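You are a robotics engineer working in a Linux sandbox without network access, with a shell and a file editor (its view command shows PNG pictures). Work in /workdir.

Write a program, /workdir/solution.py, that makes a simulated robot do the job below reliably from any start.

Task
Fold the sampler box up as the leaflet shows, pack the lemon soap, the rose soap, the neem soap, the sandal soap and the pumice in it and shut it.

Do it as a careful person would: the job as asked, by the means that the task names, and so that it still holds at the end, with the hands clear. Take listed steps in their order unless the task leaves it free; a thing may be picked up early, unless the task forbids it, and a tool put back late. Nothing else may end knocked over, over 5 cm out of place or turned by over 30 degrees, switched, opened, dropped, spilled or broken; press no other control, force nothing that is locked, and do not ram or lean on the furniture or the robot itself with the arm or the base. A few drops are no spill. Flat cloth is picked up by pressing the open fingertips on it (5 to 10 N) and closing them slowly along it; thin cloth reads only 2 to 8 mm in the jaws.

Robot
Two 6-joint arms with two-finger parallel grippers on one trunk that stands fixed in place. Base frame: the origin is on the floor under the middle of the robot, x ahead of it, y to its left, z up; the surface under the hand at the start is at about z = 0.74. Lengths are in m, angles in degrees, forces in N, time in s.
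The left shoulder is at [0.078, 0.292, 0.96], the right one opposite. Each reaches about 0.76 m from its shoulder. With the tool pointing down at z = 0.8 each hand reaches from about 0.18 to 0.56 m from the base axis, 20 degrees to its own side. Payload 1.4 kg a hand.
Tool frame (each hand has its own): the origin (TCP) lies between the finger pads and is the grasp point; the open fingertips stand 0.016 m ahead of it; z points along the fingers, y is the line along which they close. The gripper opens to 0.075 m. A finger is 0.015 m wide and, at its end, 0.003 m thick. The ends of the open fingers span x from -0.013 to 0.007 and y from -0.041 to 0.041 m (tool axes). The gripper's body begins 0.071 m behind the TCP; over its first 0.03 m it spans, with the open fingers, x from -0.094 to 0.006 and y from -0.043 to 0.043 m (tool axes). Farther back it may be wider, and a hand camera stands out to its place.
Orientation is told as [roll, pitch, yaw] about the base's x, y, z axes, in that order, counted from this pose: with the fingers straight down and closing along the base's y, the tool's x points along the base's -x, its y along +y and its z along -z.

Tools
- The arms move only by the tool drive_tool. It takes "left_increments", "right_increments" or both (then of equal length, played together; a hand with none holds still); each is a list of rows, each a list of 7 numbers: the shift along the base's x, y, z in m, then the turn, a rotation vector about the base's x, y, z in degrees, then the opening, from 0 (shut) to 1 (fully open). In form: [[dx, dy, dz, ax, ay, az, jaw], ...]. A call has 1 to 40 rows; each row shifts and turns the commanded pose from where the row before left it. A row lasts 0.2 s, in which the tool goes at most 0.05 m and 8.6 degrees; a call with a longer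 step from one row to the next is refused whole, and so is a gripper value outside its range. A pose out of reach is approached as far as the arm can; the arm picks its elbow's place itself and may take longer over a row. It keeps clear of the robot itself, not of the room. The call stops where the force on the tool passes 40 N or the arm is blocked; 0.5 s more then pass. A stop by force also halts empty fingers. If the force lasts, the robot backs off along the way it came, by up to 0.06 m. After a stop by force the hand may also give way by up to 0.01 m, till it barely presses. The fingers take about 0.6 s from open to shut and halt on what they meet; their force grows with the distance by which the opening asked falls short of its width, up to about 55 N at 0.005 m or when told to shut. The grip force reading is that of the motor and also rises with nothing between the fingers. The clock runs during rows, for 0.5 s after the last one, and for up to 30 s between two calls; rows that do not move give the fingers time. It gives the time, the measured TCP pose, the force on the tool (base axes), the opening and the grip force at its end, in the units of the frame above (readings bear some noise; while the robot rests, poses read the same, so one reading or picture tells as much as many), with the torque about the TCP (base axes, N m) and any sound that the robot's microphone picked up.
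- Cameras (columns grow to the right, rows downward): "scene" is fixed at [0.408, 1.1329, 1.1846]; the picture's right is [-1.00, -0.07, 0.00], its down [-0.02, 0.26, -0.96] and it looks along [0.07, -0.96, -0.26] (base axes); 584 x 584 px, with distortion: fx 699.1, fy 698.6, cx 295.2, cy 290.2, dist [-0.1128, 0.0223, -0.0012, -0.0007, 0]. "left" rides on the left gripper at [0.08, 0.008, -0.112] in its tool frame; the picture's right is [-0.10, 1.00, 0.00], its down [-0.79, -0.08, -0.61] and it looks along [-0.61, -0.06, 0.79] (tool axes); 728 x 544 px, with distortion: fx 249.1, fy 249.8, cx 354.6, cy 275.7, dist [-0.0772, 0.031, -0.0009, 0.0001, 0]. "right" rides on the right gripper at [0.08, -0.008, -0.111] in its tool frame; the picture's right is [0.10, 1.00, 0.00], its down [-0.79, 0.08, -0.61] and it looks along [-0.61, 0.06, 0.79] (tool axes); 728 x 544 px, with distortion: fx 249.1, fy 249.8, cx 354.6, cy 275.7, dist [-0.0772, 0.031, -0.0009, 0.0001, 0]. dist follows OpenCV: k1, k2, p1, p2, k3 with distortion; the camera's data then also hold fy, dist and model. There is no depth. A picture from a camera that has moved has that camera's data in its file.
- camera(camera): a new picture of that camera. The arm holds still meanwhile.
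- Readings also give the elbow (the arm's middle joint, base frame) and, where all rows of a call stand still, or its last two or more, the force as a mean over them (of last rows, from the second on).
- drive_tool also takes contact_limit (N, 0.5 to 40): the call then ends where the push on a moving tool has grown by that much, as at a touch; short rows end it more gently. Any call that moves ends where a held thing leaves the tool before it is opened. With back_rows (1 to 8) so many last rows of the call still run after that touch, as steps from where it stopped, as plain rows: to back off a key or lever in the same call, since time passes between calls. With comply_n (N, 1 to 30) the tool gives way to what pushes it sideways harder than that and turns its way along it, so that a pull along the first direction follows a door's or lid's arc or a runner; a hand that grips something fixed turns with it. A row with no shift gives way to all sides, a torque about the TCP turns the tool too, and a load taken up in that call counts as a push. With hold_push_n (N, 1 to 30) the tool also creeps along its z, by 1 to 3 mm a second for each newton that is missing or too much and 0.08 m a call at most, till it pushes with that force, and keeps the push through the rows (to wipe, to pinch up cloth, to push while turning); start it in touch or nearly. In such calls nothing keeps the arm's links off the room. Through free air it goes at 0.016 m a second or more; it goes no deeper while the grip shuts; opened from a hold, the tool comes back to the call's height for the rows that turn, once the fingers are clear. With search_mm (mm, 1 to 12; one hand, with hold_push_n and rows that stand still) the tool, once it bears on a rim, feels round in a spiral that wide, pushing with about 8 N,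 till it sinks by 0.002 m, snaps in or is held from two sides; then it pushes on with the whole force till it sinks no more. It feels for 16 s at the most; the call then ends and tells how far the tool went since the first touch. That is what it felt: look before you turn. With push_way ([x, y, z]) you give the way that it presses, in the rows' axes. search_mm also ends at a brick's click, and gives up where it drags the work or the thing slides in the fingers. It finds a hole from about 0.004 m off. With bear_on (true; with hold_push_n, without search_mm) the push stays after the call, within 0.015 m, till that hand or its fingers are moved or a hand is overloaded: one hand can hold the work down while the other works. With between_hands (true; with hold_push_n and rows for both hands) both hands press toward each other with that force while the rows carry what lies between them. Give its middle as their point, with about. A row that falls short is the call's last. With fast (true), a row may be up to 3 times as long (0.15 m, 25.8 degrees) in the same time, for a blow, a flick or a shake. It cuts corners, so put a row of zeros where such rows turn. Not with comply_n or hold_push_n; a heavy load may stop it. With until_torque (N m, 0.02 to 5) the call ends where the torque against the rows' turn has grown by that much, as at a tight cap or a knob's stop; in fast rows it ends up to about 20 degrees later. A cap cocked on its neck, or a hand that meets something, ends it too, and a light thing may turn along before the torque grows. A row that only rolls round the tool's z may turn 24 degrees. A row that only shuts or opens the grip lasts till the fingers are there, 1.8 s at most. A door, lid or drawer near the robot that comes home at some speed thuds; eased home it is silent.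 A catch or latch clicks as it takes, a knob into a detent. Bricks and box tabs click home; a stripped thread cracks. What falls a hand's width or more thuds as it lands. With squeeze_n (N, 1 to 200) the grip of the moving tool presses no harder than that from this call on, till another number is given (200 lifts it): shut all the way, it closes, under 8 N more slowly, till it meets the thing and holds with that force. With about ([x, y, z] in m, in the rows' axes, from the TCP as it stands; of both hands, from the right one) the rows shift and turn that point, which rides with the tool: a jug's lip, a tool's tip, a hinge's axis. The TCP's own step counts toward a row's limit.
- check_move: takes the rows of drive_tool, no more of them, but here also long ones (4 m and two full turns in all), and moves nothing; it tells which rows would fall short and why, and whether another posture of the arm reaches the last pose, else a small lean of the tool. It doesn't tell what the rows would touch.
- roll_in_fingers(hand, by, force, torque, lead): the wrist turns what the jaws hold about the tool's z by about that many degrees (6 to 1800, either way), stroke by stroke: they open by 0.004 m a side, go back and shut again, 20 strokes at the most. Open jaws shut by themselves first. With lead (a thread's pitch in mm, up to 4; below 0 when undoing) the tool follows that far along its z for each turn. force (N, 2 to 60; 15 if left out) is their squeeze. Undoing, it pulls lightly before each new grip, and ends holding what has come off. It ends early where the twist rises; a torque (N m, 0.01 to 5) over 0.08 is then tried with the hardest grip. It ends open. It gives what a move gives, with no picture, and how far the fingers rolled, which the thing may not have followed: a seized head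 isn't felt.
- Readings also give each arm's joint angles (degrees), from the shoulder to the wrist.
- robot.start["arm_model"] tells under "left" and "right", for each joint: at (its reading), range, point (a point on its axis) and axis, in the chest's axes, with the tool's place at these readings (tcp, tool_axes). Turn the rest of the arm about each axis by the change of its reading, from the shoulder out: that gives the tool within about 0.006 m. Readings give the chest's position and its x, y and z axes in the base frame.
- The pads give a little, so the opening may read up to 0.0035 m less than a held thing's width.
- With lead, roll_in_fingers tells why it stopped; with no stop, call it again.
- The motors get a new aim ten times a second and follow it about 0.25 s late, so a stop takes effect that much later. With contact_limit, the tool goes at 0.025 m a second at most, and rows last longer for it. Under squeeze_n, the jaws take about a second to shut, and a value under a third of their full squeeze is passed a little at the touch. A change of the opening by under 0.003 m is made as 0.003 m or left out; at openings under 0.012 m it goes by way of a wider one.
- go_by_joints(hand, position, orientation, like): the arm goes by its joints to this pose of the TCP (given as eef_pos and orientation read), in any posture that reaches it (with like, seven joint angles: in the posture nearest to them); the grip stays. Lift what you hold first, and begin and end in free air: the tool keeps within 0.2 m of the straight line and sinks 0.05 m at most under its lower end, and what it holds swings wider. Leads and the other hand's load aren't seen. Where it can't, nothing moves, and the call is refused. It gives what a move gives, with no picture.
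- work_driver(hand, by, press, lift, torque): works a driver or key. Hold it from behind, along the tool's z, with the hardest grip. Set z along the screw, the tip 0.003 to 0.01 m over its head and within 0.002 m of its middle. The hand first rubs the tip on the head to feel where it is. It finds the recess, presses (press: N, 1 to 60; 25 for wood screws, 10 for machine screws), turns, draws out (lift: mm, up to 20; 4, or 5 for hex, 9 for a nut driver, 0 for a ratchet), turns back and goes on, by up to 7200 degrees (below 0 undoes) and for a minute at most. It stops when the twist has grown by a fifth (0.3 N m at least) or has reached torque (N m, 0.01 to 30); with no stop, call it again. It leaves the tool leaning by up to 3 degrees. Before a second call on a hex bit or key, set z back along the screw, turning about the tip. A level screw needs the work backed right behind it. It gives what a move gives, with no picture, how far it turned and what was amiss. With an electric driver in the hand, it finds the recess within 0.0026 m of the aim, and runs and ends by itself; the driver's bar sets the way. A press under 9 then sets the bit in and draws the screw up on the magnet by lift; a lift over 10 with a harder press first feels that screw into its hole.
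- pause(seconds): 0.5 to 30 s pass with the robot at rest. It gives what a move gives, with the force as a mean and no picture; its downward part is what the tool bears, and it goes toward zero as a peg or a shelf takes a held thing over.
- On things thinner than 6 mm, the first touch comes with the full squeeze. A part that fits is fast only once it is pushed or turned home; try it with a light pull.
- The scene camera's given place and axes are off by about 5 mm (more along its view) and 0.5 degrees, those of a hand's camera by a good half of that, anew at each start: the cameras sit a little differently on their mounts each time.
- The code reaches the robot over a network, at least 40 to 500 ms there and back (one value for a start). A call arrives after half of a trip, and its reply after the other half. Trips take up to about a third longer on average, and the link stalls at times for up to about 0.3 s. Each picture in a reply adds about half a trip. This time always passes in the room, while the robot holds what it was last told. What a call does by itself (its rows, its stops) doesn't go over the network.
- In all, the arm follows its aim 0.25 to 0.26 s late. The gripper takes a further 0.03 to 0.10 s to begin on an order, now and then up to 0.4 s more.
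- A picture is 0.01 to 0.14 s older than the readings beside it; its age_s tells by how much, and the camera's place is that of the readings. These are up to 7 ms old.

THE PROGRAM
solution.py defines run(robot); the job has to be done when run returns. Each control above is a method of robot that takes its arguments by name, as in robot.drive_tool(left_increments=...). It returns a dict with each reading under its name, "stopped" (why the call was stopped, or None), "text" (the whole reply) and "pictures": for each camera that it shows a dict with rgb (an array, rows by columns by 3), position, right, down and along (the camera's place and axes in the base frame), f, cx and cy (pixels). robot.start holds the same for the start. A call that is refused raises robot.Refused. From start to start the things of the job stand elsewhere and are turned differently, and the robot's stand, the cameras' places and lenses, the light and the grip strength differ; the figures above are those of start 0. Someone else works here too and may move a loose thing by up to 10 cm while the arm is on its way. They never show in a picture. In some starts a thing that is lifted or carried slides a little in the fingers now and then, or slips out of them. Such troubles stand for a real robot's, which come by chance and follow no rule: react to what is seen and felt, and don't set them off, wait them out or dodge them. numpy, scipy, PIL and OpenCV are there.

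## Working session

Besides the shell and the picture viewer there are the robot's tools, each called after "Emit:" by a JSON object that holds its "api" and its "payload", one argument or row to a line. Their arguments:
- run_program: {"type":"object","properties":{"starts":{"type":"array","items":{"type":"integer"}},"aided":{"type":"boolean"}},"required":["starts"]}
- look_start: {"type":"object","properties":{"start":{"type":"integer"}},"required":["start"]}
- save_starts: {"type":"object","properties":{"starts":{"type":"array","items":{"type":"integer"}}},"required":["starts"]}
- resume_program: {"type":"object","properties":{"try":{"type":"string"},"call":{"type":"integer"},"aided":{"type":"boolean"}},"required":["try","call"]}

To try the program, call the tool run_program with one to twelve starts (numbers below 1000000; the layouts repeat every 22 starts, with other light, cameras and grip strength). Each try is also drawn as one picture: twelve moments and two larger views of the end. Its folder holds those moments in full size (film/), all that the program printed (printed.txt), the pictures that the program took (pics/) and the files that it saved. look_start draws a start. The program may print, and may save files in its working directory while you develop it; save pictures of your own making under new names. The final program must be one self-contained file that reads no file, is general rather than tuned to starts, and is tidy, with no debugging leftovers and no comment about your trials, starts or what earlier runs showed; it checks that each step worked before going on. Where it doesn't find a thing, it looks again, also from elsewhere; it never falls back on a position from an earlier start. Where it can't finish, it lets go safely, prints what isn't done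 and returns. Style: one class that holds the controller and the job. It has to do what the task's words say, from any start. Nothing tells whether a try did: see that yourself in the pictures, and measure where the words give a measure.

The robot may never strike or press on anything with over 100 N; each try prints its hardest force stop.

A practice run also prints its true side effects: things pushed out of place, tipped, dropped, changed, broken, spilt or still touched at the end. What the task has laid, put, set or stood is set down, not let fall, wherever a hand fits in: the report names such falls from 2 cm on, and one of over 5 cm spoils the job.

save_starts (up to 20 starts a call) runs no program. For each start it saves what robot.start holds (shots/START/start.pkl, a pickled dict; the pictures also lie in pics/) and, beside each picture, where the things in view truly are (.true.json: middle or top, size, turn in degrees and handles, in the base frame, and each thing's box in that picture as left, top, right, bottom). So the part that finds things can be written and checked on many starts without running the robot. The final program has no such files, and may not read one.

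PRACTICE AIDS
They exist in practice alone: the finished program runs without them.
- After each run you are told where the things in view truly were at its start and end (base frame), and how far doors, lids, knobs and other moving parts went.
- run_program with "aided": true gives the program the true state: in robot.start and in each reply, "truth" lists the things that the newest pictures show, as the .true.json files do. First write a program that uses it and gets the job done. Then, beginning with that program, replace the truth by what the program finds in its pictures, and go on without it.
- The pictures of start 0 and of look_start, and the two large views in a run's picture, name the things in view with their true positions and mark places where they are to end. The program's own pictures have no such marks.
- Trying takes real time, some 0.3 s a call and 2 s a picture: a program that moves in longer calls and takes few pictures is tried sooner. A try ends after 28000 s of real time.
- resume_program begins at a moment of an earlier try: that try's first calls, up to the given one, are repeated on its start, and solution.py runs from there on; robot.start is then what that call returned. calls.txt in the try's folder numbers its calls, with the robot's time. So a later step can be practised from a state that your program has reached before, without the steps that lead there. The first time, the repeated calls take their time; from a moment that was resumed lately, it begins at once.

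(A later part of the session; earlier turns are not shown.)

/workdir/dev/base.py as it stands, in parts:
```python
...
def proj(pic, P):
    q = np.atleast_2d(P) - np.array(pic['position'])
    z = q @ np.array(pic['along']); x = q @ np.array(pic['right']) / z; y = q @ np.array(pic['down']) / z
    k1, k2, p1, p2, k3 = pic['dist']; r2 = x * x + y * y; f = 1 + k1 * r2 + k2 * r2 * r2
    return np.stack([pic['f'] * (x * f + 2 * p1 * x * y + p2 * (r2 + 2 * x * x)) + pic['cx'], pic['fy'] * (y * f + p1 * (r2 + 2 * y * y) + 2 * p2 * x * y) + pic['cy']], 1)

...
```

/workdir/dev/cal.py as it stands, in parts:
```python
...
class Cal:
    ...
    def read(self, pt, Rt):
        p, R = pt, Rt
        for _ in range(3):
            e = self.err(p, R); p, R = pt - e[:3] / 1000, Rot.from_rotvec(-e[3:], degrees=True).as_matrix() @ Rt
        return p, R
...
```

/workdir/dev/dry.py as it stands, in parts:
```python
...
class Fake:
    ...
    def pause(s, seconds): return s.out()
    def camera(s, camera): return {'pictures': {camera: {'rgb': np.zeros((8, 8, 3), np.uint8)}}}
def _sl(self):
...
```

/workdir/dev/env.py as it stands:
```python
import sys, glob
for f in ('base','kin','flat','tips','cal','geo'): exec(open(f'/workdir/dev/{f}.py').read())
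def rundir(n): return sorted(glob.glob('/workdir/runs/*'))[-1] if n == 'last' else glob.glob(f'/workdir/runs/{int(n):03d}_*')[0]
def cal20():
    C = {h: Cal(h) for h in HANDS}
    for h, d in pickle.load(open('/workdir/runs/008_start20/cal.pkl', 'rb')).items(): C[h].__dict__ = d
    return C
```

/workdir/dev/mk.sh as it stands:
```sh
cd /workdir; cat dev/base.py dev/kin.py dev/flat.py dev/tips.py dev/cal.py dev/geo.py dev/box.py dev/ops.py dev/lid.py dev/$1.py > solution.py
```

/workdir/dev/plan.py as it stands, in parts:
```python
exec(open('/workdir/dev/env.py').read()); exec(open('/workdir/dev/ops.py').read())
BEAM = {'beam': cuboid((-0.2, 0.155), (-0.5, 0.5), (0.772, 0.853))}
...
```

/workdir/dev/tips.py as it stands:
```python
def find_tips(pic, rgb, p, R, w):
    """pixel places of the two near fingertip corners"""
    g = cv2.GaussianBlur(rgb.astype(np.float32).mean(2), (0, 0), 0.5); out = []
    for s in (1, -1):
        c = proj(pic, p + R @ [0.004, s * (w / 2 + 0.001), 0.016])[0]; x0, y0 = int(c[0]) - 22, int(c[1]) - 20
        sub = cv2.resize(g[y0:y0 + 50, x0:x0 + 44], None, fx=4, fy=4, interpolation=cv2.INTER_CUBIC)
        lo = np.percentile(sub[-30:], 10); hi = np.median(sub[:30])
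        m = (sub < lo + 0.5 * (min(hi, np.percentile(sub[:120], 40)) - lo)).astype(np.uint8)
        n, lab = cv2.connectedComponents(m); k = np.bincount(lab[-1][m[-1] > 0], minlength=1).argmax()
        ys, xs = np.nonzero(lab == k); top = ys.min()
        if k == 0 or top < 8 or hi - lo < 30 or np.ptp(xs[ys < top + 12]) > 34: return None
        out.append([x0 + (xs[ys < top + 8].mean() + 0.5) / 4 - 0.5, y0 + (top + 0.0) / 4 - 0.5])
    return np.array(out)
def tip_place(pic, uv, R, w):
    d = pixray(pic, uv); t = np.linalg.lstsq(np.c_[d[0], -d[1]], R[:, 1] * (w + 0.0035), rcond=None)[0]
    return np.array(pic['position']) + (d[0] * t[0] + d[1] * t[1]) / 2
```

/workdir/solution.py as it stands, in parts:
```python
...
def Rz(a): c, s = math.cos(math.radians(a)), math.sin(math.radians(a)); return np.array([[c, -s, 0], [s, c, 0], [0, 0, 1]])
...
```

```bash
cd /workdir; python3 - <<'E'
import cv2, numpy as np, glob
A=[]
for f,(x,y) in (('runs/035_start20/c111_right.jpg',(290,200)),('runs/063_start20/c221_left.jpg',(280,170))):
    im=cv2.rotate(cv2.imread(f),cv2.ROTATE_180)[y:y+300,x:x+310]
    f32=cv2.GaussianBlur(im.astype(np.float32),(0,0),0.6); c=(f32[...,2]-f32[...,0])/(f32.sum(2)+30)
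    g=np.log(f32.mean(2)+10); D=cv2.morphologyEx(g,cv2.MORPH_CLOSE,np.ones((9,9)))-g
    row=[im,cv2.cvtColor(np.clip(c*1000+30,0,255).astype(np.uint8),8),cv2.cvtColor(np.clip(D*300,0,255).astype(np.uint8),8)]
    A.append(np.hstack([cv2.resize(r,None,fx=2,fy=2,interpolation=cv2.INTER_CUBIC) for r in row]))
cv2.imwrite('v/a.png',np.vstack(A))
E
```

```text
(no output)
```

View /workdir/v/a.png

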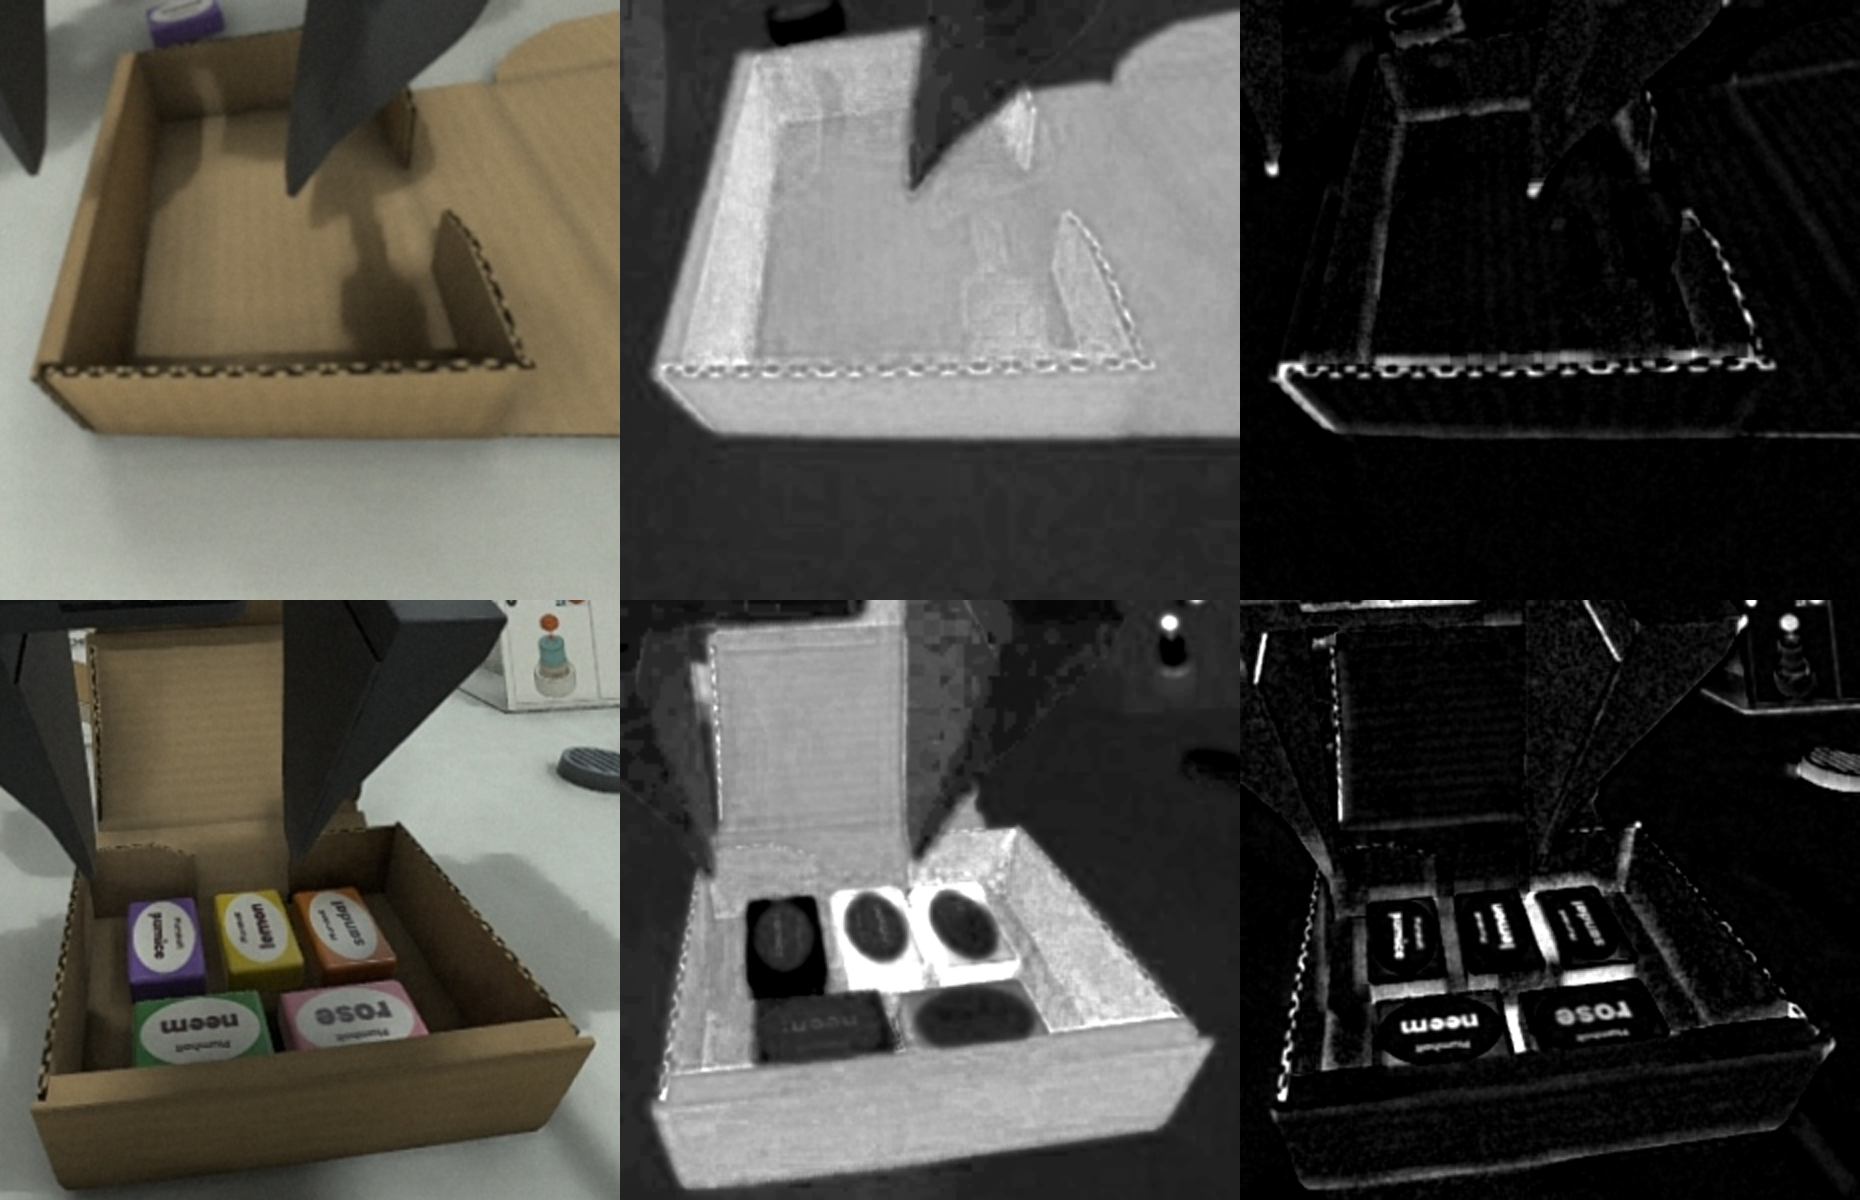

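```bash
cd /workdir; cat > /tmp/w.py <<'E'
exec(open('/workdir/dev/env.py').read())
L=pickle.load(open('dev/layouts.pkl','rb')); ims=[]
for n in range(22):
    st=pickle.load(open(f'shots/{n}/start.pkl','rb')); pic=st['pictures']['scene']
    xs=np.arange(0.95,0.1,-0.0032); ys=np.arange(0.5,-0.55,-0.0032)
    X,Y=np.meshgrid(xs,ys,indexing='ij'); uv=proj(pic,np.c_[X.ravel(),Y.ravel(),np.full(X.size,0.74)]).reshape(*X.shape,2).astype(np.float32)
    im=cv2.remap(np.ascontiguousarray(pic['rgb'][...,::-1]),uv[...,0],uv[...,1],cv2.INTER_LINEAR); im=np.clip(im*1.25,0,255).astype(np.uint8)
    for x in (0.2,0.3,0.4,0.5,0.6,0.7,0.8):
        r=int((0.95-x)/0.0032); im[r,::4]=(255,0,0)
    for y in (-0.4,-0.2,0,0.2,0.4):
        c=int((0.5-y)/0.0032); im[::4,c]=(255,0,0)
    cv2.putText(im,str(n),(5,20),0,0.7,(0,0,255),2); ims.append(im)
while len(ims)%6: ims.append(ims[0]*0)
cv2.imwrite('v/a.png',np.vstack([np.hstack(ims[i:i+6]) for i in range(0,len(ims),6)]))
E
python3 /tmp/w.py
```

```text
(no output)
```

View /workdir/v/a.png

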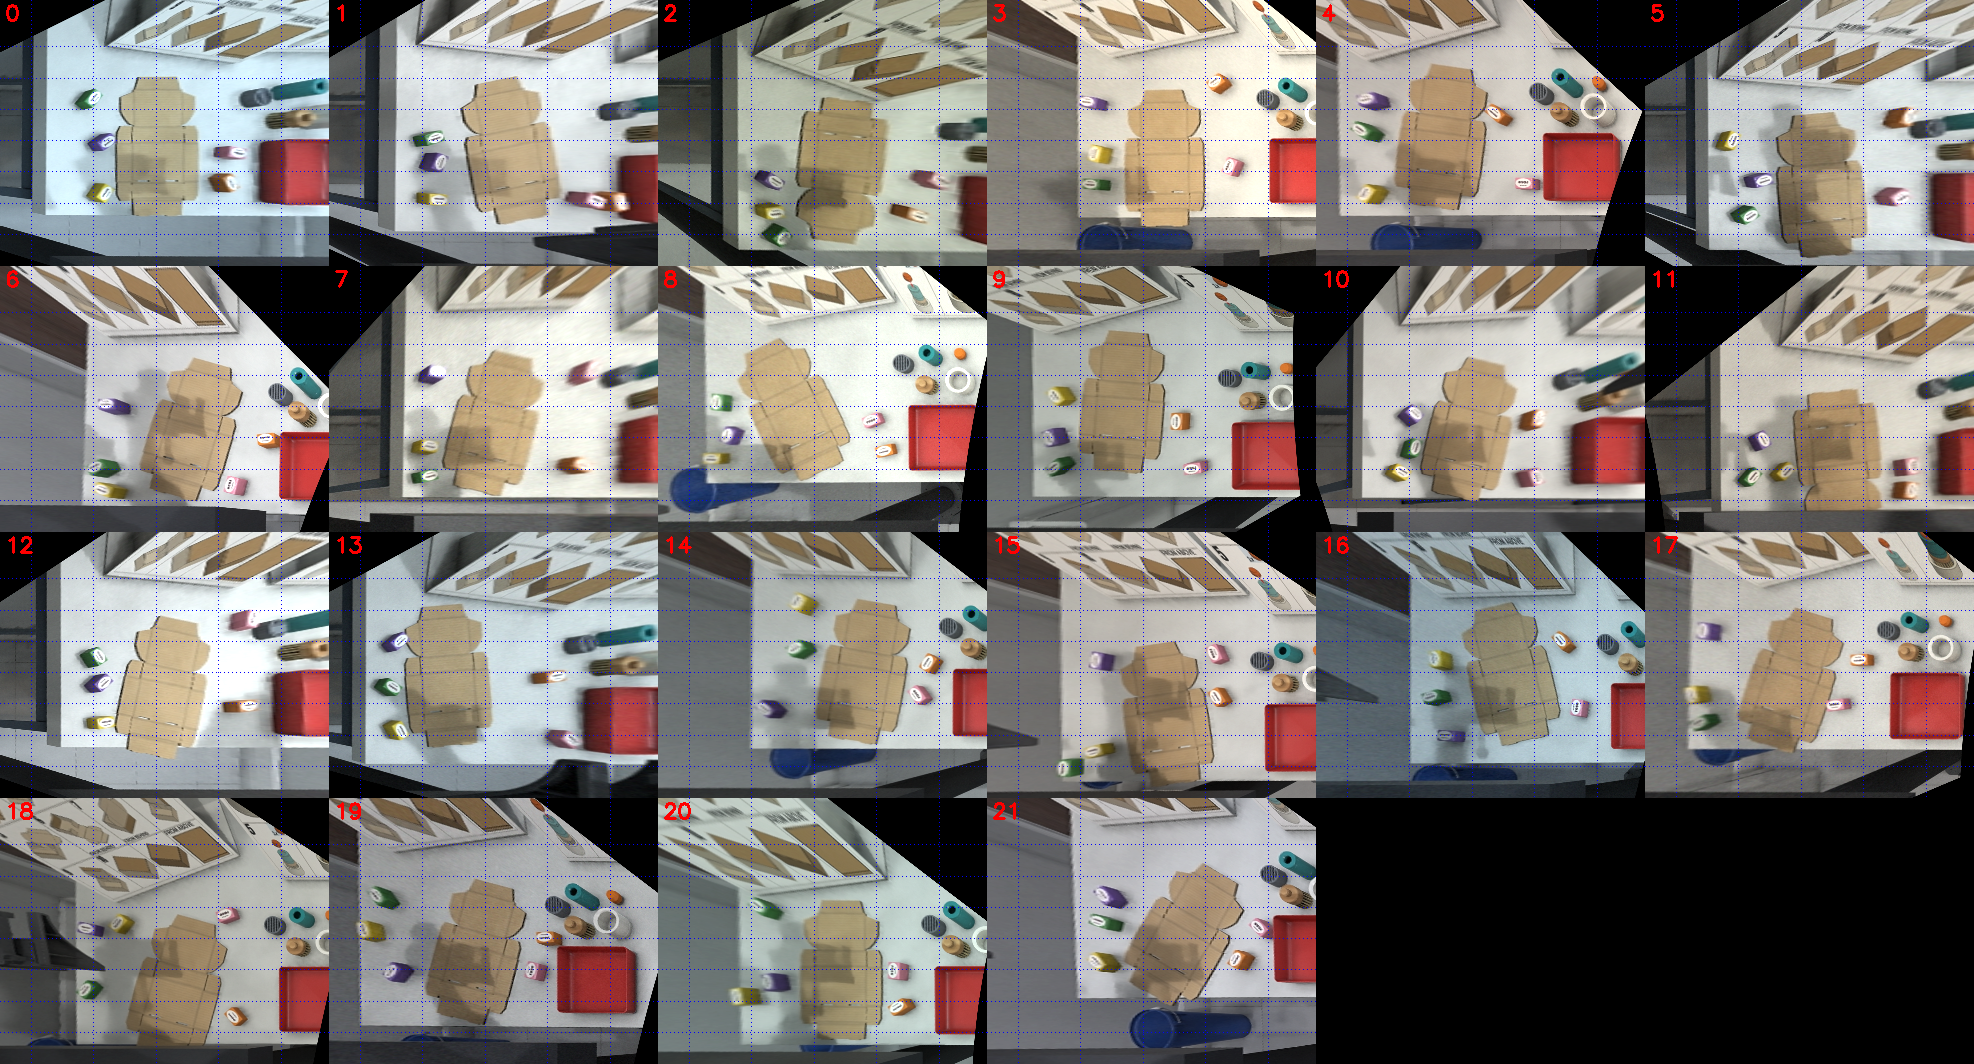

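```bash
cd /workdir
ls runs/070_start20 runs/070_start20/pics | head -30; ls runs/063_start20/pics runs/035_start20/pics runs/005*/pics | head -20
cat > /tmp/c.py <<'E'
exec(open('/workdir/dev/env.py').read())
L=pickle.load(open('dev/layouts.pkl','rb'))
def ab(f): s=f.sum(-1)+20; return (f[...,0]-f[...,2])/s,(f[...,1]-(f[...,0]+f[...,2])/2)/s
for n in range(22):
    st=pickle.load(open(f'shots/{n}/start.pkl','rb')); pic=st['pictures']['scene']; f=pic['rgb'].astype(np.float32)
    g=f[::4,::4].reshape(-1,3); g=g[(g.mean(1)>40)&(g.max(1)<245)]; w=np.median(g/g.mean(1)[:,None],0); f=f/w
    b=L[n]['sampler box']; Rb=Rz(b['yaw']+90); c=np.array(b['centre'])
    def at(P): uv=proj(pic,P).round().astype(int).clip(0,583); return np.median(f[uv[:,1],uv[:,0]],0)
    G=np.array([[u,v,0] for u in np.linspace(-.05,.1,6) for v in np.linspace(-.06,.06,5)])
    out=[at(c+G@Rb.T), at(c+np.array([[u,v,0] for u in (.29,.3) for v in np.linspace(-.06,.06,5)])@Rb.T)]
    s=f'{n:2d} w {w.round(2)} '+' '.join('%3d %.2f %.2f |'%(o.mean(),*ab(o)) for o in out)
    for k in ('lemon soap','rose soap','neem soap','sandal soap','pumice'):
        if k not in L[n]: s+=' ---'; continue
        uv=proj(pic,np.array(L[n][k]['centre']))[0].round().astype(int); p=f[max(0,uv[1]-12):uv[1]+13,max(0,uv[0]-16):uv[0]+17].reshape(-1,3)
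        if not len(p): s+=' out'; continue
        A,B=ab(p); m=np.hypot(A,B*1.15); i=np.argsort(-m)[:40]; s+=' %s %4.0f %.2f'%(k[0],np.median(np.degrees(np.arctan2(B[i]*1.155,A[i]))),np.median(m[i]))
    print(s)
E
python3 /tmp/c.py
```

```text
runs/070_start20:
c235_left.jpg
c238_left.jpg
c240_left.jpg
c244_left.jpg
c249_scene.jpg
calls.txt
film
film.png
log.pkl
log.txt
pics
printed.txt
solution.py
states.pkl

runs/070_start20/pics:
267_scene.json
267_scene.png
279_left.json
279_left.png
283_left.json
283_left.png
285_left.json
285_left.png
289_left.json
289_left.png
295_scene.json
295_scene.png
runs/005_start22/pics:
000_left.json
000_left.png
000_right.json
000_right.png
000_scene.json
000_scene.png
003_scene.json
003_scene.png
004_left.json
004_left.png
006_scene.json
006_scene.png
007_left.json
007_left.png
009_scene.json
009_scene.png
010_left.json
010_left.png
012_scene.json
 0 w [0.91 1.02 1.07] 132 0.12 0.01 | 183 0.00 0.00 | l   21 0.35 r  -41 0.16 n   93 0.23 s   -6 0.35 p -130 0.18
 1 w [0.98 1.01 1.01] 135 0.12 0.01 | 182 0.00 -0.00 | l   20 0.32 r   -8 0.34 n   91 0.21 s  -28 0.43 p -128 0.19
 2 w [1.   1.04 0.96] 107 0.13 0.01 | 149 0.00 0.00 | l   20 0.36 r  -27 0.36 n   84 0.28 s   -4 0.34 p -126 0.17
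 3 w [1.05 1.01 0.94] 137 0.13 0.01 | 175 -0.00 0.00 | l   20 0.35 r  -41 0.17 n   85 0.21 s   -4 0.39 p -126 0.18
 4 w [1.03 1.   0.96] 108 0.13 0.01 | 159 0.00 0.00 | l   20 0.36 r  -41 0.18 n   87 0.21 s   -5 0.38 p -127 0.18
 5 w [0.98 1.01 1.01]  98 0.13 0.01 | 172 -0.00 0.00 | l   20 0.37 r  -39 0.17 n   90 0.23 s   -6 0.35 p -129 0.18
 6 w [0.99 1.   1.  ] 117 0.13 0.01 | 181 0.00 0.00 | l   20 0.35 r  -43 0.16 n   88 0.21 s   -3 0.36 p -127 0.17
 7 w [1.01 1.01 0.97] 131 0.13 0.01 | 191 0.00 -0.00 | l   20 0.35 r  -39 0.16 n   87 0.21 s   -7 0.33 p -126 0.17
 8 w [1.   1.02 0.98] 139 0.13 0.01 | 172 0.00 0.00 | l   19 0.33 r  -43 0.17 n   88 0.21 s   -5 0.38 p -130 0.18
 9 w [0.99 1.02 0.99] 107 0.13 0.01 | 141 0.00 0.00 | l   20 0.35 r  -43 0.17 n   90 0.21 s   -5 0.38 p -128 0.17
10 w [1.02 1.01 0.97] 109 0.13 0.01 | 170 -0.00 0.00 | l   20 0.35 r  -41 0.17 n   87 0.22 s   -6 0.35 p -128 0.18
11 w [1.04 1.01 0.95]  99 0.13 0.01 |  62 -0.01 0.00 | l   20 0.37 r  -37 0.19 n   85 0.23 s   -5 0.36 p -125 0.17
12 w [0.97 1.01 1.02] 146 0.12 0.01 | 197 -0.00 0.00 | l   20 0.32 r  -41 0.17 n   91 0.22 s   -6 0.32 p -128 0.18
13 w [0.95 1.02 1.03] 118 0.13 0.01 | 144 -0.00 0.00 | l   21 0.34 r  -42 0.16 n   92 0.22 s   -6 0.35 p -130 0.19
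14 w [0.98 1.01 1.01] 114 0.13 0.01 | 152 0.01 0.00 | l   20 0.34 r  -40 0.17 n   88 0.23 s   -5 0.37 p -128 0.17
15 w [1.02 1.   0.98]  94 0.13 0.01 | 153 0.01 0.00 | l   21 0.33 r  -42 0.17 n   89 0.22 s   -5 0.37 p -126 0.19
16 w [0.91 1.02 1.06] 105 0.13 0.01 | 105 0.00 0.00 | l   19 0.35 r  -43 0.17 n   93 0.22 s   -5 0.37 p -129 0.18
17 w [1.02 1.01 0.97] 117 0.13 0.01 | 161 0.00 0.00 | l   20 0.32 r  -44 0.17 n   91 0.19 s   -5 0.37 p -128 0.19
18 w [1.01 1.01 0.98] 102 0.13 0.01 | 143 -0.00 0.00 | l   20 0.36 r  -43 0.17 n   89 0.24 s   -5 0.38 p -128 0.19
19 w [0.99 1.   1.01]  76 0.12 0.01 | 137 0.01 0.00 | l   20 0.36 r  -43 0.19 n   89 0.24 s  -28 0.42 p -129 0.20
20 w [0.95 1.03 1.01] 100 0.13 0.01 | 145 0.00 -0.00 | l   20 0.31 r  -42 0.17 n   90 0.22 s   -5 0.37 p -128 0.17
21 w [0.99 0.99 1.02] 107 0.13 0.01 | 162 0.00 0.00 | l   20 0.36 r  -29 0.49 n   90 0.22 s   -5 0.39 p -127 0.19
```

```bash
mkdir -p /workdir/prog; cd /workdir
cat > prog/a_geo.py <<'E'
"""Folds the sampler box as the leaflet shows, packs the four soaps and the pumice in it and shuts it.

Lengths are in mm, angles in degrees, forces in N; z counts from the table. A side s is +1 (left) or -1 (right),
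for the hands as for the box. The box's axes start in the middle of its base: u toward the lid, v to the left.
"""
import math
from collections import namedtuple
from types import SimpleNamespace

import cv2
import numpy as np
from scipy.linalg import block_diag
from scipy.optimize import least_squares, nnls
from scipy.spatial.transform import Rotation

TABLE = np.array([0, 0, 740.0])
SIDES = (1, -1)
HAND = {1: 'left', -1: 'right'}
EX, EY, EZ = np.eye(3)
DOWN = np.diag([-1.0, 1.0, -1.0])


# ---------------------------------------------------------------- turns and solids

def cs(a):
    return math.cos(math.radians(a)), math.sin(math.radians(a))


def Rx(a):
    c, s = cs(a)
    return np.array([[1, 0, 0], [0, c, -s], [0, s, c]])


def Ry(a):
    c, s = cs(a)
    return np.array([[c, 0, s], [0, 1, 0], [-s, 0, c]])


def Rz(a):
    c, s = cs(a)
    return np.array([[c, -s, 0], [s, c, 0], [0, 0, 1]])


def turn(vector):
    return cv2.Rodrigues(np.radians(np.asarray(vector, float)))[0]


def turn_of(R):
    return Rotation.from_matrix(R).as_rotvec(degrees=True)


def wrap(a, period=360):
    return (a + period / 2) % period - period / 2


def unit(v):
    return v / (np.linalg.norm(v, axis=-1, keepdims=True) + 1e-12)


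def vec(*a):
    return np.array(a, float)


def cuboid(xs, ys, zs):
    return np.array([[x, y, z] for x in xs for y in ys for z in zs], float)


def rod(a, b, radius):
    u = unit(np.cross(np.subtract(b, a), [0.3, 0.5, 0.81]))
    v = unit(np.cross(np.subtract(b, a), u))
    return np.array([end + radius * (cs(t)[0] * u + cs(t)[1] * v) for end in (a, b) for t in range(0, 360, 45)])


def gap(A, B):
    """Distance between the convex hulls of two sets of points."""
    middle = A.mean(0)
    M = np.zeros((5, len(A) + len(B)))
    M[:3] = np.vstack([A - middle, middle - B]).T
    M[3, :len(A)] = M[4, len(A):] = 1e5
    return np.linalg.norm(M[:3] @ nnls(M, vec(0, 0, 0, 1e5, 1e5), maxiter=2000)[0])


def clearance(solids, others, enough):
    """Least distance between two lists of convex solids, or 'enough' where it is more."""
    if not solids or not others:
        return enough
    (lo, hi), (lo2, hi2) = [[np.array([f(p, 0) for p in ps]) for f in (np.min, np.max)] for ps in (solids, others)]
    apart = np.linalg.norm(np.maximum(0, np.maximum(lo[:, None] - hi2, lo2 - hi[:, None])), axis=2)
    for k in np.argsort(apart, axis=None):
        i, j = divmod(k, len(others))
        if apart[i, j] >= enough or enough < 0.5:
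            break
        enough = min(enough, gap(solids[i], others[j]))
    return enough


# ---------------------------------------------------------------- the arms

JOINT_LOW, JOINT_HIGH = vec(-148, -88, 2, -88, 2, -118), vec(173, 118, 175, 88, 178, 118)
JOINT_STIFFNESS = vec(320, 380, 300, 20, 15, 10) * 1000
FLANGE_TO_TCP = vec(44, 0, 166.3)
TIP = vec(0, 0, 16)
PAD = vec(-2, 0, 16)
FINGER = [(16, -8, 4, 2.5), (-8, -28, 5, 6.5), (-28, -46, 6, 15), (-40, -58, 6, 20), (-56, -94, 6, 24)]
GRIPPER = [cuboid((-96, 8), (-43, 43), (-62, -92)), rod((-44, 0, -92), (-44, 0, -195), 31),
           cuboid((-15, 75), (-10, 10), (-112, -124)), cuboid((72, 102), (-18, 18), (-103, -133))]
WRIST_MOTOR = rod((-100, 0, 0), (30, 0, 0), 32)
WRIST_LINK = cuboid((-35, 35), (-35, 35), (-30, 60))
FOREARM = cuboid((-88, -32), (-30, 30), (30, 245))
BEAM = cuboid((-200, 155), (-500, 500), (32, 113))


def chain(s, q):
    """The place and the axes of each of an arm's six joints."""
    base, R1 = vec(60, 300 * s, 220), Rz(-s * q[0])
    shoulder, R2 = base + 20 * R1[:, 0], R1 @ Ry(q[1])
    elbow, R3 = shoulder + 264 * R2[:, 2], R2 @ Ry(q[2])
    wrist, R4 = elbow + R3 @ vec(-60, 0, 245), R3 @ Ry(q[3])
    flange, R5 = wrist + 74 * R4[:, 2], R4 @ Rx(s * (90 - q[4]))
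    return np.array([base, shoulder, elbow, wrist, flange, flange]), [R1, R2, R3, R4, R5, R5 @ Rz(-s * q[5])]


def forward(s, q):
    places, axes = chain(s, q)
    return places[5] + axes[5] @ FLANGE_TO_TCP, axes[5]


def inverse(s, p, R):
    """The joint angles for a pose, and how many degrees they keep from their limits (below 0: out of reach)."""
    w = p - R @ FLANGE_TO_TCP - vec(60, 300 * s, 220)
    heading = math.degrees(math.atan2(w[1], w[0]))
    M = Rz(-heading) @ R
    sway = -math.degrees(math.asin(max(-1, min(1, M[1, 2]))))
    pitch = math.degrees(math.atan2(M[0, 2], M[2, 2])) % 360
    N = (Ry(pitch) @ Rx(sway)).T @ M
    roll = math.degrees(math.atan2(N[1, 0], N[0, 0]))
    out, up = math.hypot(w[0], w[1]) - 20 - 74 * cs(pitch)[1], w[2] - 74 * cs(pitch)[0]
    upper, lower = 264, math.hypot(60, 245)
    k = (out * out + up * up - upper * upper - lower * lower) / (2 * upper * lower)
    bend = math.acos(max(-1, min(1, k)))
    q2 = math.degrees(math.atan2(out, up) - math.atan2(lower * math.sin(bend), upper + lower * math.cos(bend)))
    q3 = math.degrees(bend + math.atan2(60, 245))
    q = vec(-s * heading, q2, q3, pitch - q2 - q3, 90 - s * sway, -s * roll)
    stretch = math.degrees(bend) - 15 if k < 1 else -15 - 300 * (k - 1)
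    return q, min((q - JOINT_LOW).min(), (JOINT_HIGH - q).min(), stretch)


def jacobian(s, q, point):
    """The shift of a point of the tool, per radian of each joint, and each joint's axis."""
    places, (R1, _, _, R4, _, R6) = chain(s, q)
    axes = np.array([-s * EZ, R1[:, 1], R1[:, 1], R1[:, 1], -s * R4[:, 0], -s * R6[:, 2]])
    return np.cross(axes, places[5] + R6 @ (FLANGE_TO_TCP + point) - places), axes


def error_modes(s, q):
    """How the tool's true pose may differ from its reading: joint offsets, the arm's and the tool's mounting."""
    p, R = forward(s, q)
    shifts, axes = jacobian(s, q, np.zeros(3))
    joints = np.c_[np.radians(shifts), axes] * vec(1.5, 1.5, 1.5, 4, 4, 4)[:, None]
    lean = np.c_[np.radians(np.cross([EX, EY], p - vec(60, 300 * s, 180))), [EX, EY]] * 0.7
    return np.vstack([joints, lean, 8 * np.eye(3, 6), block_diag(R.T, 0.4 * R.T)]).T


def finger_solids(jaw):
    solids = []
    for s in SIDES:
        for pair in zip(FINGER, FINGER[1:]):
            solids.append(np.array([[x, s * (jaw / 2 + y), z] for z, a, b, t in pair for x in (a, b) for y in (0, t)]))
        solids.append(cuboid((-94, 6), (s * jaw / 2, s * (jaw / 2 + 24)), (-56, -72)))
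    return solids


def finger_points(jaw, sides=SIDES, length=72):
    """Points along the edges of the fingers, from their tips."""
    zs = np.arange(16, 16 - length - 1, -2.0)
    table = np.array(FINGER[::-1])
    a, b, t = [np.interp(zs, table[:, 0], column) for column in table.T[1:]]
    return np.vstack([np.c_[x, s * (jaw / 2 + y), zs - 16] for s in sides for x in (a, b) for y in (0 * t, t)])


def foremost(points, direction):
    """The point that leads in a direction, evened out where several do."""
    along = points @ direction
    weight = np.exp((along - along.max()) / 0.8)
    return weight @ points / weight.sum()


def arm_solids(s, q, p, R, jaw):
    """The gripper at pose p, R and the links of its arm."""
    places, axes = chain(s, q)
    links = [places[4] + WRIST_MOTOR @ axes[3].T, places[3] + WRIST_LINK @ axes[3].T, places[2] + FOREARM @ axes[2].T]
    return [p + part @ R.T for part in finger_solids(jaw) + GRIPPER] + links


def upright(lean=0, pitch=0, yaw=0):
    """Fingers down, closing along v; the hand leans to the left by lean and toward the lid by pitch."""
    return Ry(pitch) @ Rx(-lean) @ Rz(yaw) @ DOWN


def sideways(s, lean, pitch=0):
    """Fingers down, closing along u, camera outward; the hand leans out to its own side."""
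    return upright(s * lean, pitch, -90 * s)


# ---------------------------------------------------------------- the box

def mirrored(half):
    return half + [(u, -v) for u, v in half[::-1]]


def cut_blank():
    """Each panel: its parent, a point of its crease, the way from there into the panel, its flat outline."""
    panels = {
        'base': (None, (0, 0), (0, 0), mirrored([(-64.5, 81.5), (64.5, 81.5)])),
        'front': ('base', (-64.5, 0), (-1, 0), mirrored([(-113.6, 83), (-64.5, 83)])),
        'top': ('front', (-113.6, 0), (-1, 0), mirrored([(-120.2, 79.3), (-113.6, 79.3)])),
        'inner': ('top', (-120.2, 0), (-1, 0),
                  mirrored([(-166, 28), (-169, 29), (-169, 62), (-166, 63), (-166, 76.5), (-120.2, 79.3)])),
        'back': ('base', (64.5, 0), (1, 0), mirrored([(64.5, 82), (113.7, 82)])),
        'lid': ('back', (113.7, 0), (1, 0), mirrored([(113.7, 77), (232.9, 77)])),
        'flap': ('lid', (232.9, 0), (1, 0), mirrored([(232.9, 71.5), (273, 60)]))}
    side = [(-61, 81.5), (-61, 130.5), (61, 130.5), (61, 81.5)]
    ears = {-1: [(-119.5, 85.5), (-119.5, 119), (-100, 129), (-61, 129), (-61, 85.5)],
            1: [(61, 85.5), (61, 128), (97.5, 128), (117, 118), (117, 85.5)]}
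    wing = [(119, 77), (122, 87), (129, 96), (139, 104), (151, 111), (164, 117.3), (210, 117.3), (225, 77)]
    for s in SIDES:
        panels['side', s] = ('base', (0, s * 81.5), (0, s), [(u, s * v) for u, v in side[::s]])
        for end, ear in ears.items():
            panels['ear', s, end] = (('side', s), (end * 61, 0), (end, 0), [(u, s * v) for u, v in ear[::s]])
        panels['wing', s] = ('lid', (0, s * 77), (0, s), [(u, s * v) for u, v in wing[::s]])
    keys = list(panels)
    return keys, [SimpleNamespace(parent=keys.index(parent or 'base'), crease=vec(*at, 1.5),
                                  axis=vec(way[1], -way[0], 0), outline=np.array(outline, float))
                  for parent, at, way, outline in panels.values()]


def carried_by():
    """Tells for panel i and crease k whether folding k moves i."""
    moves = np.eye(len(PANELS), dtype=bool)
    for i, panel in enumerate(PANELS):
        moves[i] |= moves[panel.parent]
    return moves


def edge_samples():
    """Points along the panels' edges, halfway through the card; cut tells a cut edge from a crease."""
    rows = []
    for i, panel in enumerate(PANELS):
        creases = [p for k, p in enumerate(PANELS) if k and (k == i or p.parent == i)]
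        for a, b in zip(panel.outline, np.roll(panel.outline, -1, 0)):
            length, along = np.linalg.norm(b - a), unit(b - a)
            cut = not any(abs(np.cross(p.axis, vec(*a, 1.5) - p.crease)[2]) + abs(np.cross(p.axis, vec(*along, 0))[2])
                          < 0.01 for p in creases)
            if length > 8:
                for d in np.linspace(2.5, length - 2.5, int(length / 5) + 1):
                    rows.append([i, cut, length, *(a + d * along), 1.5, *along, 0, -along[1], along[0], 0])
    rows = np.array(rows)
    return SimpleNamespace(panel=rows[:, 0].astype(int), cut=rows[:, 1] > 0, length=rows[:, 2],
                           point=rows[:, 3:6], along=rows[:, 6:9], out=rows[:, 9:12])


def bounding_planes():
    """Each panel as twelve planes: a point p lies inside where normal . p <= offset for all of them."""
    planes = []
    for panel in PANELS:
        hull = cv2.convexHull(panel.outline.astype(np.float32))[:, 0].astype(float)
        along = unit(np.roll(hull, -1, 0) - hull)
        rows = [[t[1], -t[0], 0, t[1] * p[0] - t[0] * p[1]] for p, t in zip(hull, along)] + [[0, 0, 1, 3]]
        planes.append(rows + [[0, 0, -1, 0]] * (12 - len(rows)))
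    planes = np.array(planes)
    return planes[..., :3], planes[..., 3]


FOLDS, PANELS = cut_blank()
CARRIED = carried_by()
EDGES = edge_samples()
NORMALS, OFFSETS = bounding_planes()
SLABS = [np.array([[u, v, z] for u, v in panel.outline for z in (0, 3)]) for panel in PANELS]


def panel_frames(state):
    """Axes and origins that take each flat panel to its place. state: x, y, z, roll, pitch, heading, the folds."""
    axes, origins = [Rz(state[5]) @ Ry(state[4]) @ Rx(state[3])], [state[:3]]
    for panel, angle in zip(PANELS[1:], state[6:]):
        R = axes[panel.parent] @ turn(panel.axis * angle)
        origins.append(origins[panel.parent] + (axes[panel.parent] - R) @ panel.crease)
        axes.append(R)
    return np.array(axes), np.array(origins)


def box_solids(state):
    return [origin + slab @ R.T for slab, R, origin in zip(SLABS, *panel_frames(state))]


def first_hit(frames, eye, points):
    """How far toward each point (1: at the point) a ray from the eye first meets the card; inf where it doesn't."""
    axes, origins = frames
    normals = NORMALS @ axes.transpose(0, 2, 1)
    room = (OFFSETS - (normals @ (eye - origins)[:, :, None])[..., 0]).astype(np.float32)
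    rate = normals.astype(np.float32) @ (points - eye).T.astype(np.float32) + np.float32(1e-9)
    t = room[:, :, None] / rate
    enter, leave = np.where(rate < 0, t, 0).max(1), np.where(rate > 0, t, np.inf).min(1)
    return np.where(enter < leave, enter, np.inf).min(0)


def lid_frame(back, lid, tipped=0):
    """The lid's crease and axes in the box's axes, with the tray tipped over its front edge."""
    edge = vec(-66, 0, 1.5)
    crease = vec(64.5, 0, 1.5) + 49.2 * Ry(-back)[:, 0]
    return edge + Ry(-tipped) @ (crease - edge), Ry(-tipped - back - lid)


E
cat > /tmp/t.py <<'E'
exec(open('/workdir/prog/a_geo.py').read())
import time
print(FOLDS, len(EDGES.panel), EDGES.cut.sum())
st=np.zeros(20); st[:2]=350,0
# outward normals really point outward
for i,p in enumerate(PANELS):
    m=EDGES.panel==i; c=p.outline.mean(0)
    print(FOLDS[i], m.sum(), EDGES.cut[m].sum(), (((EDGES.point[m,:2]-c)*EDGES.out[m,:2]).sum(1)>0).all(), (NORMALS[i]@np.r_[c,1.5]<=OFFSETS[i]).all())
t=time.time(); F=panel_frames(st); print(time.time()-t)
t=time.time(); h=first_hit(F,vec(300,0,200),EDGES.point+st[:3]-EDGES.out); print(time.time()-t, h.min(), h.max())
q=vec(24.7,5.1,91.2,83.8,90.2,24.5); p,R=forward(1,q); print(p+TABLE, inverse(1,p,R), error_modes(1,q).shape)
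E
python3 /tmp/t.py
```

```text
['base', 'front', 'top', 'inner', 'back', 'lid', 'flap', ('side', 1), ('ear', 1, -1), ('ear', 1, 1), ('wing', 1), ('side', -1), ('ear', -1, -1), ('ear', -1, 1), ('wing', -1)] 1038 381
base 118 0 True True
front 88 20 True True
top 64 0 True True
inner 84 52 True True
back 86 20 True True
lid 110 0 True True
flap 72 43 True True
('side', 1) 70 25 True True
('ear', 1, -1) 41 32 True True
('ear', 1, 1) 41 32 True True
('wing', 1) 56 34 True True
('side', -1) 70 25 True True
('ear', -1, -1) 41 32 True True
('ear', -1, 1) 41 32 True True
('wing', -1) 56 34 True True
0.0003337860107421875
0.002110719680786133 0.9924433 0.9928951
[ 282.574906    178.18203117 1015.41515942] (array([24.7,  5.1, 91.2, 83.8, 90.2, 24.5]), np.float64(4.200000000000003)) (6, 17)
```

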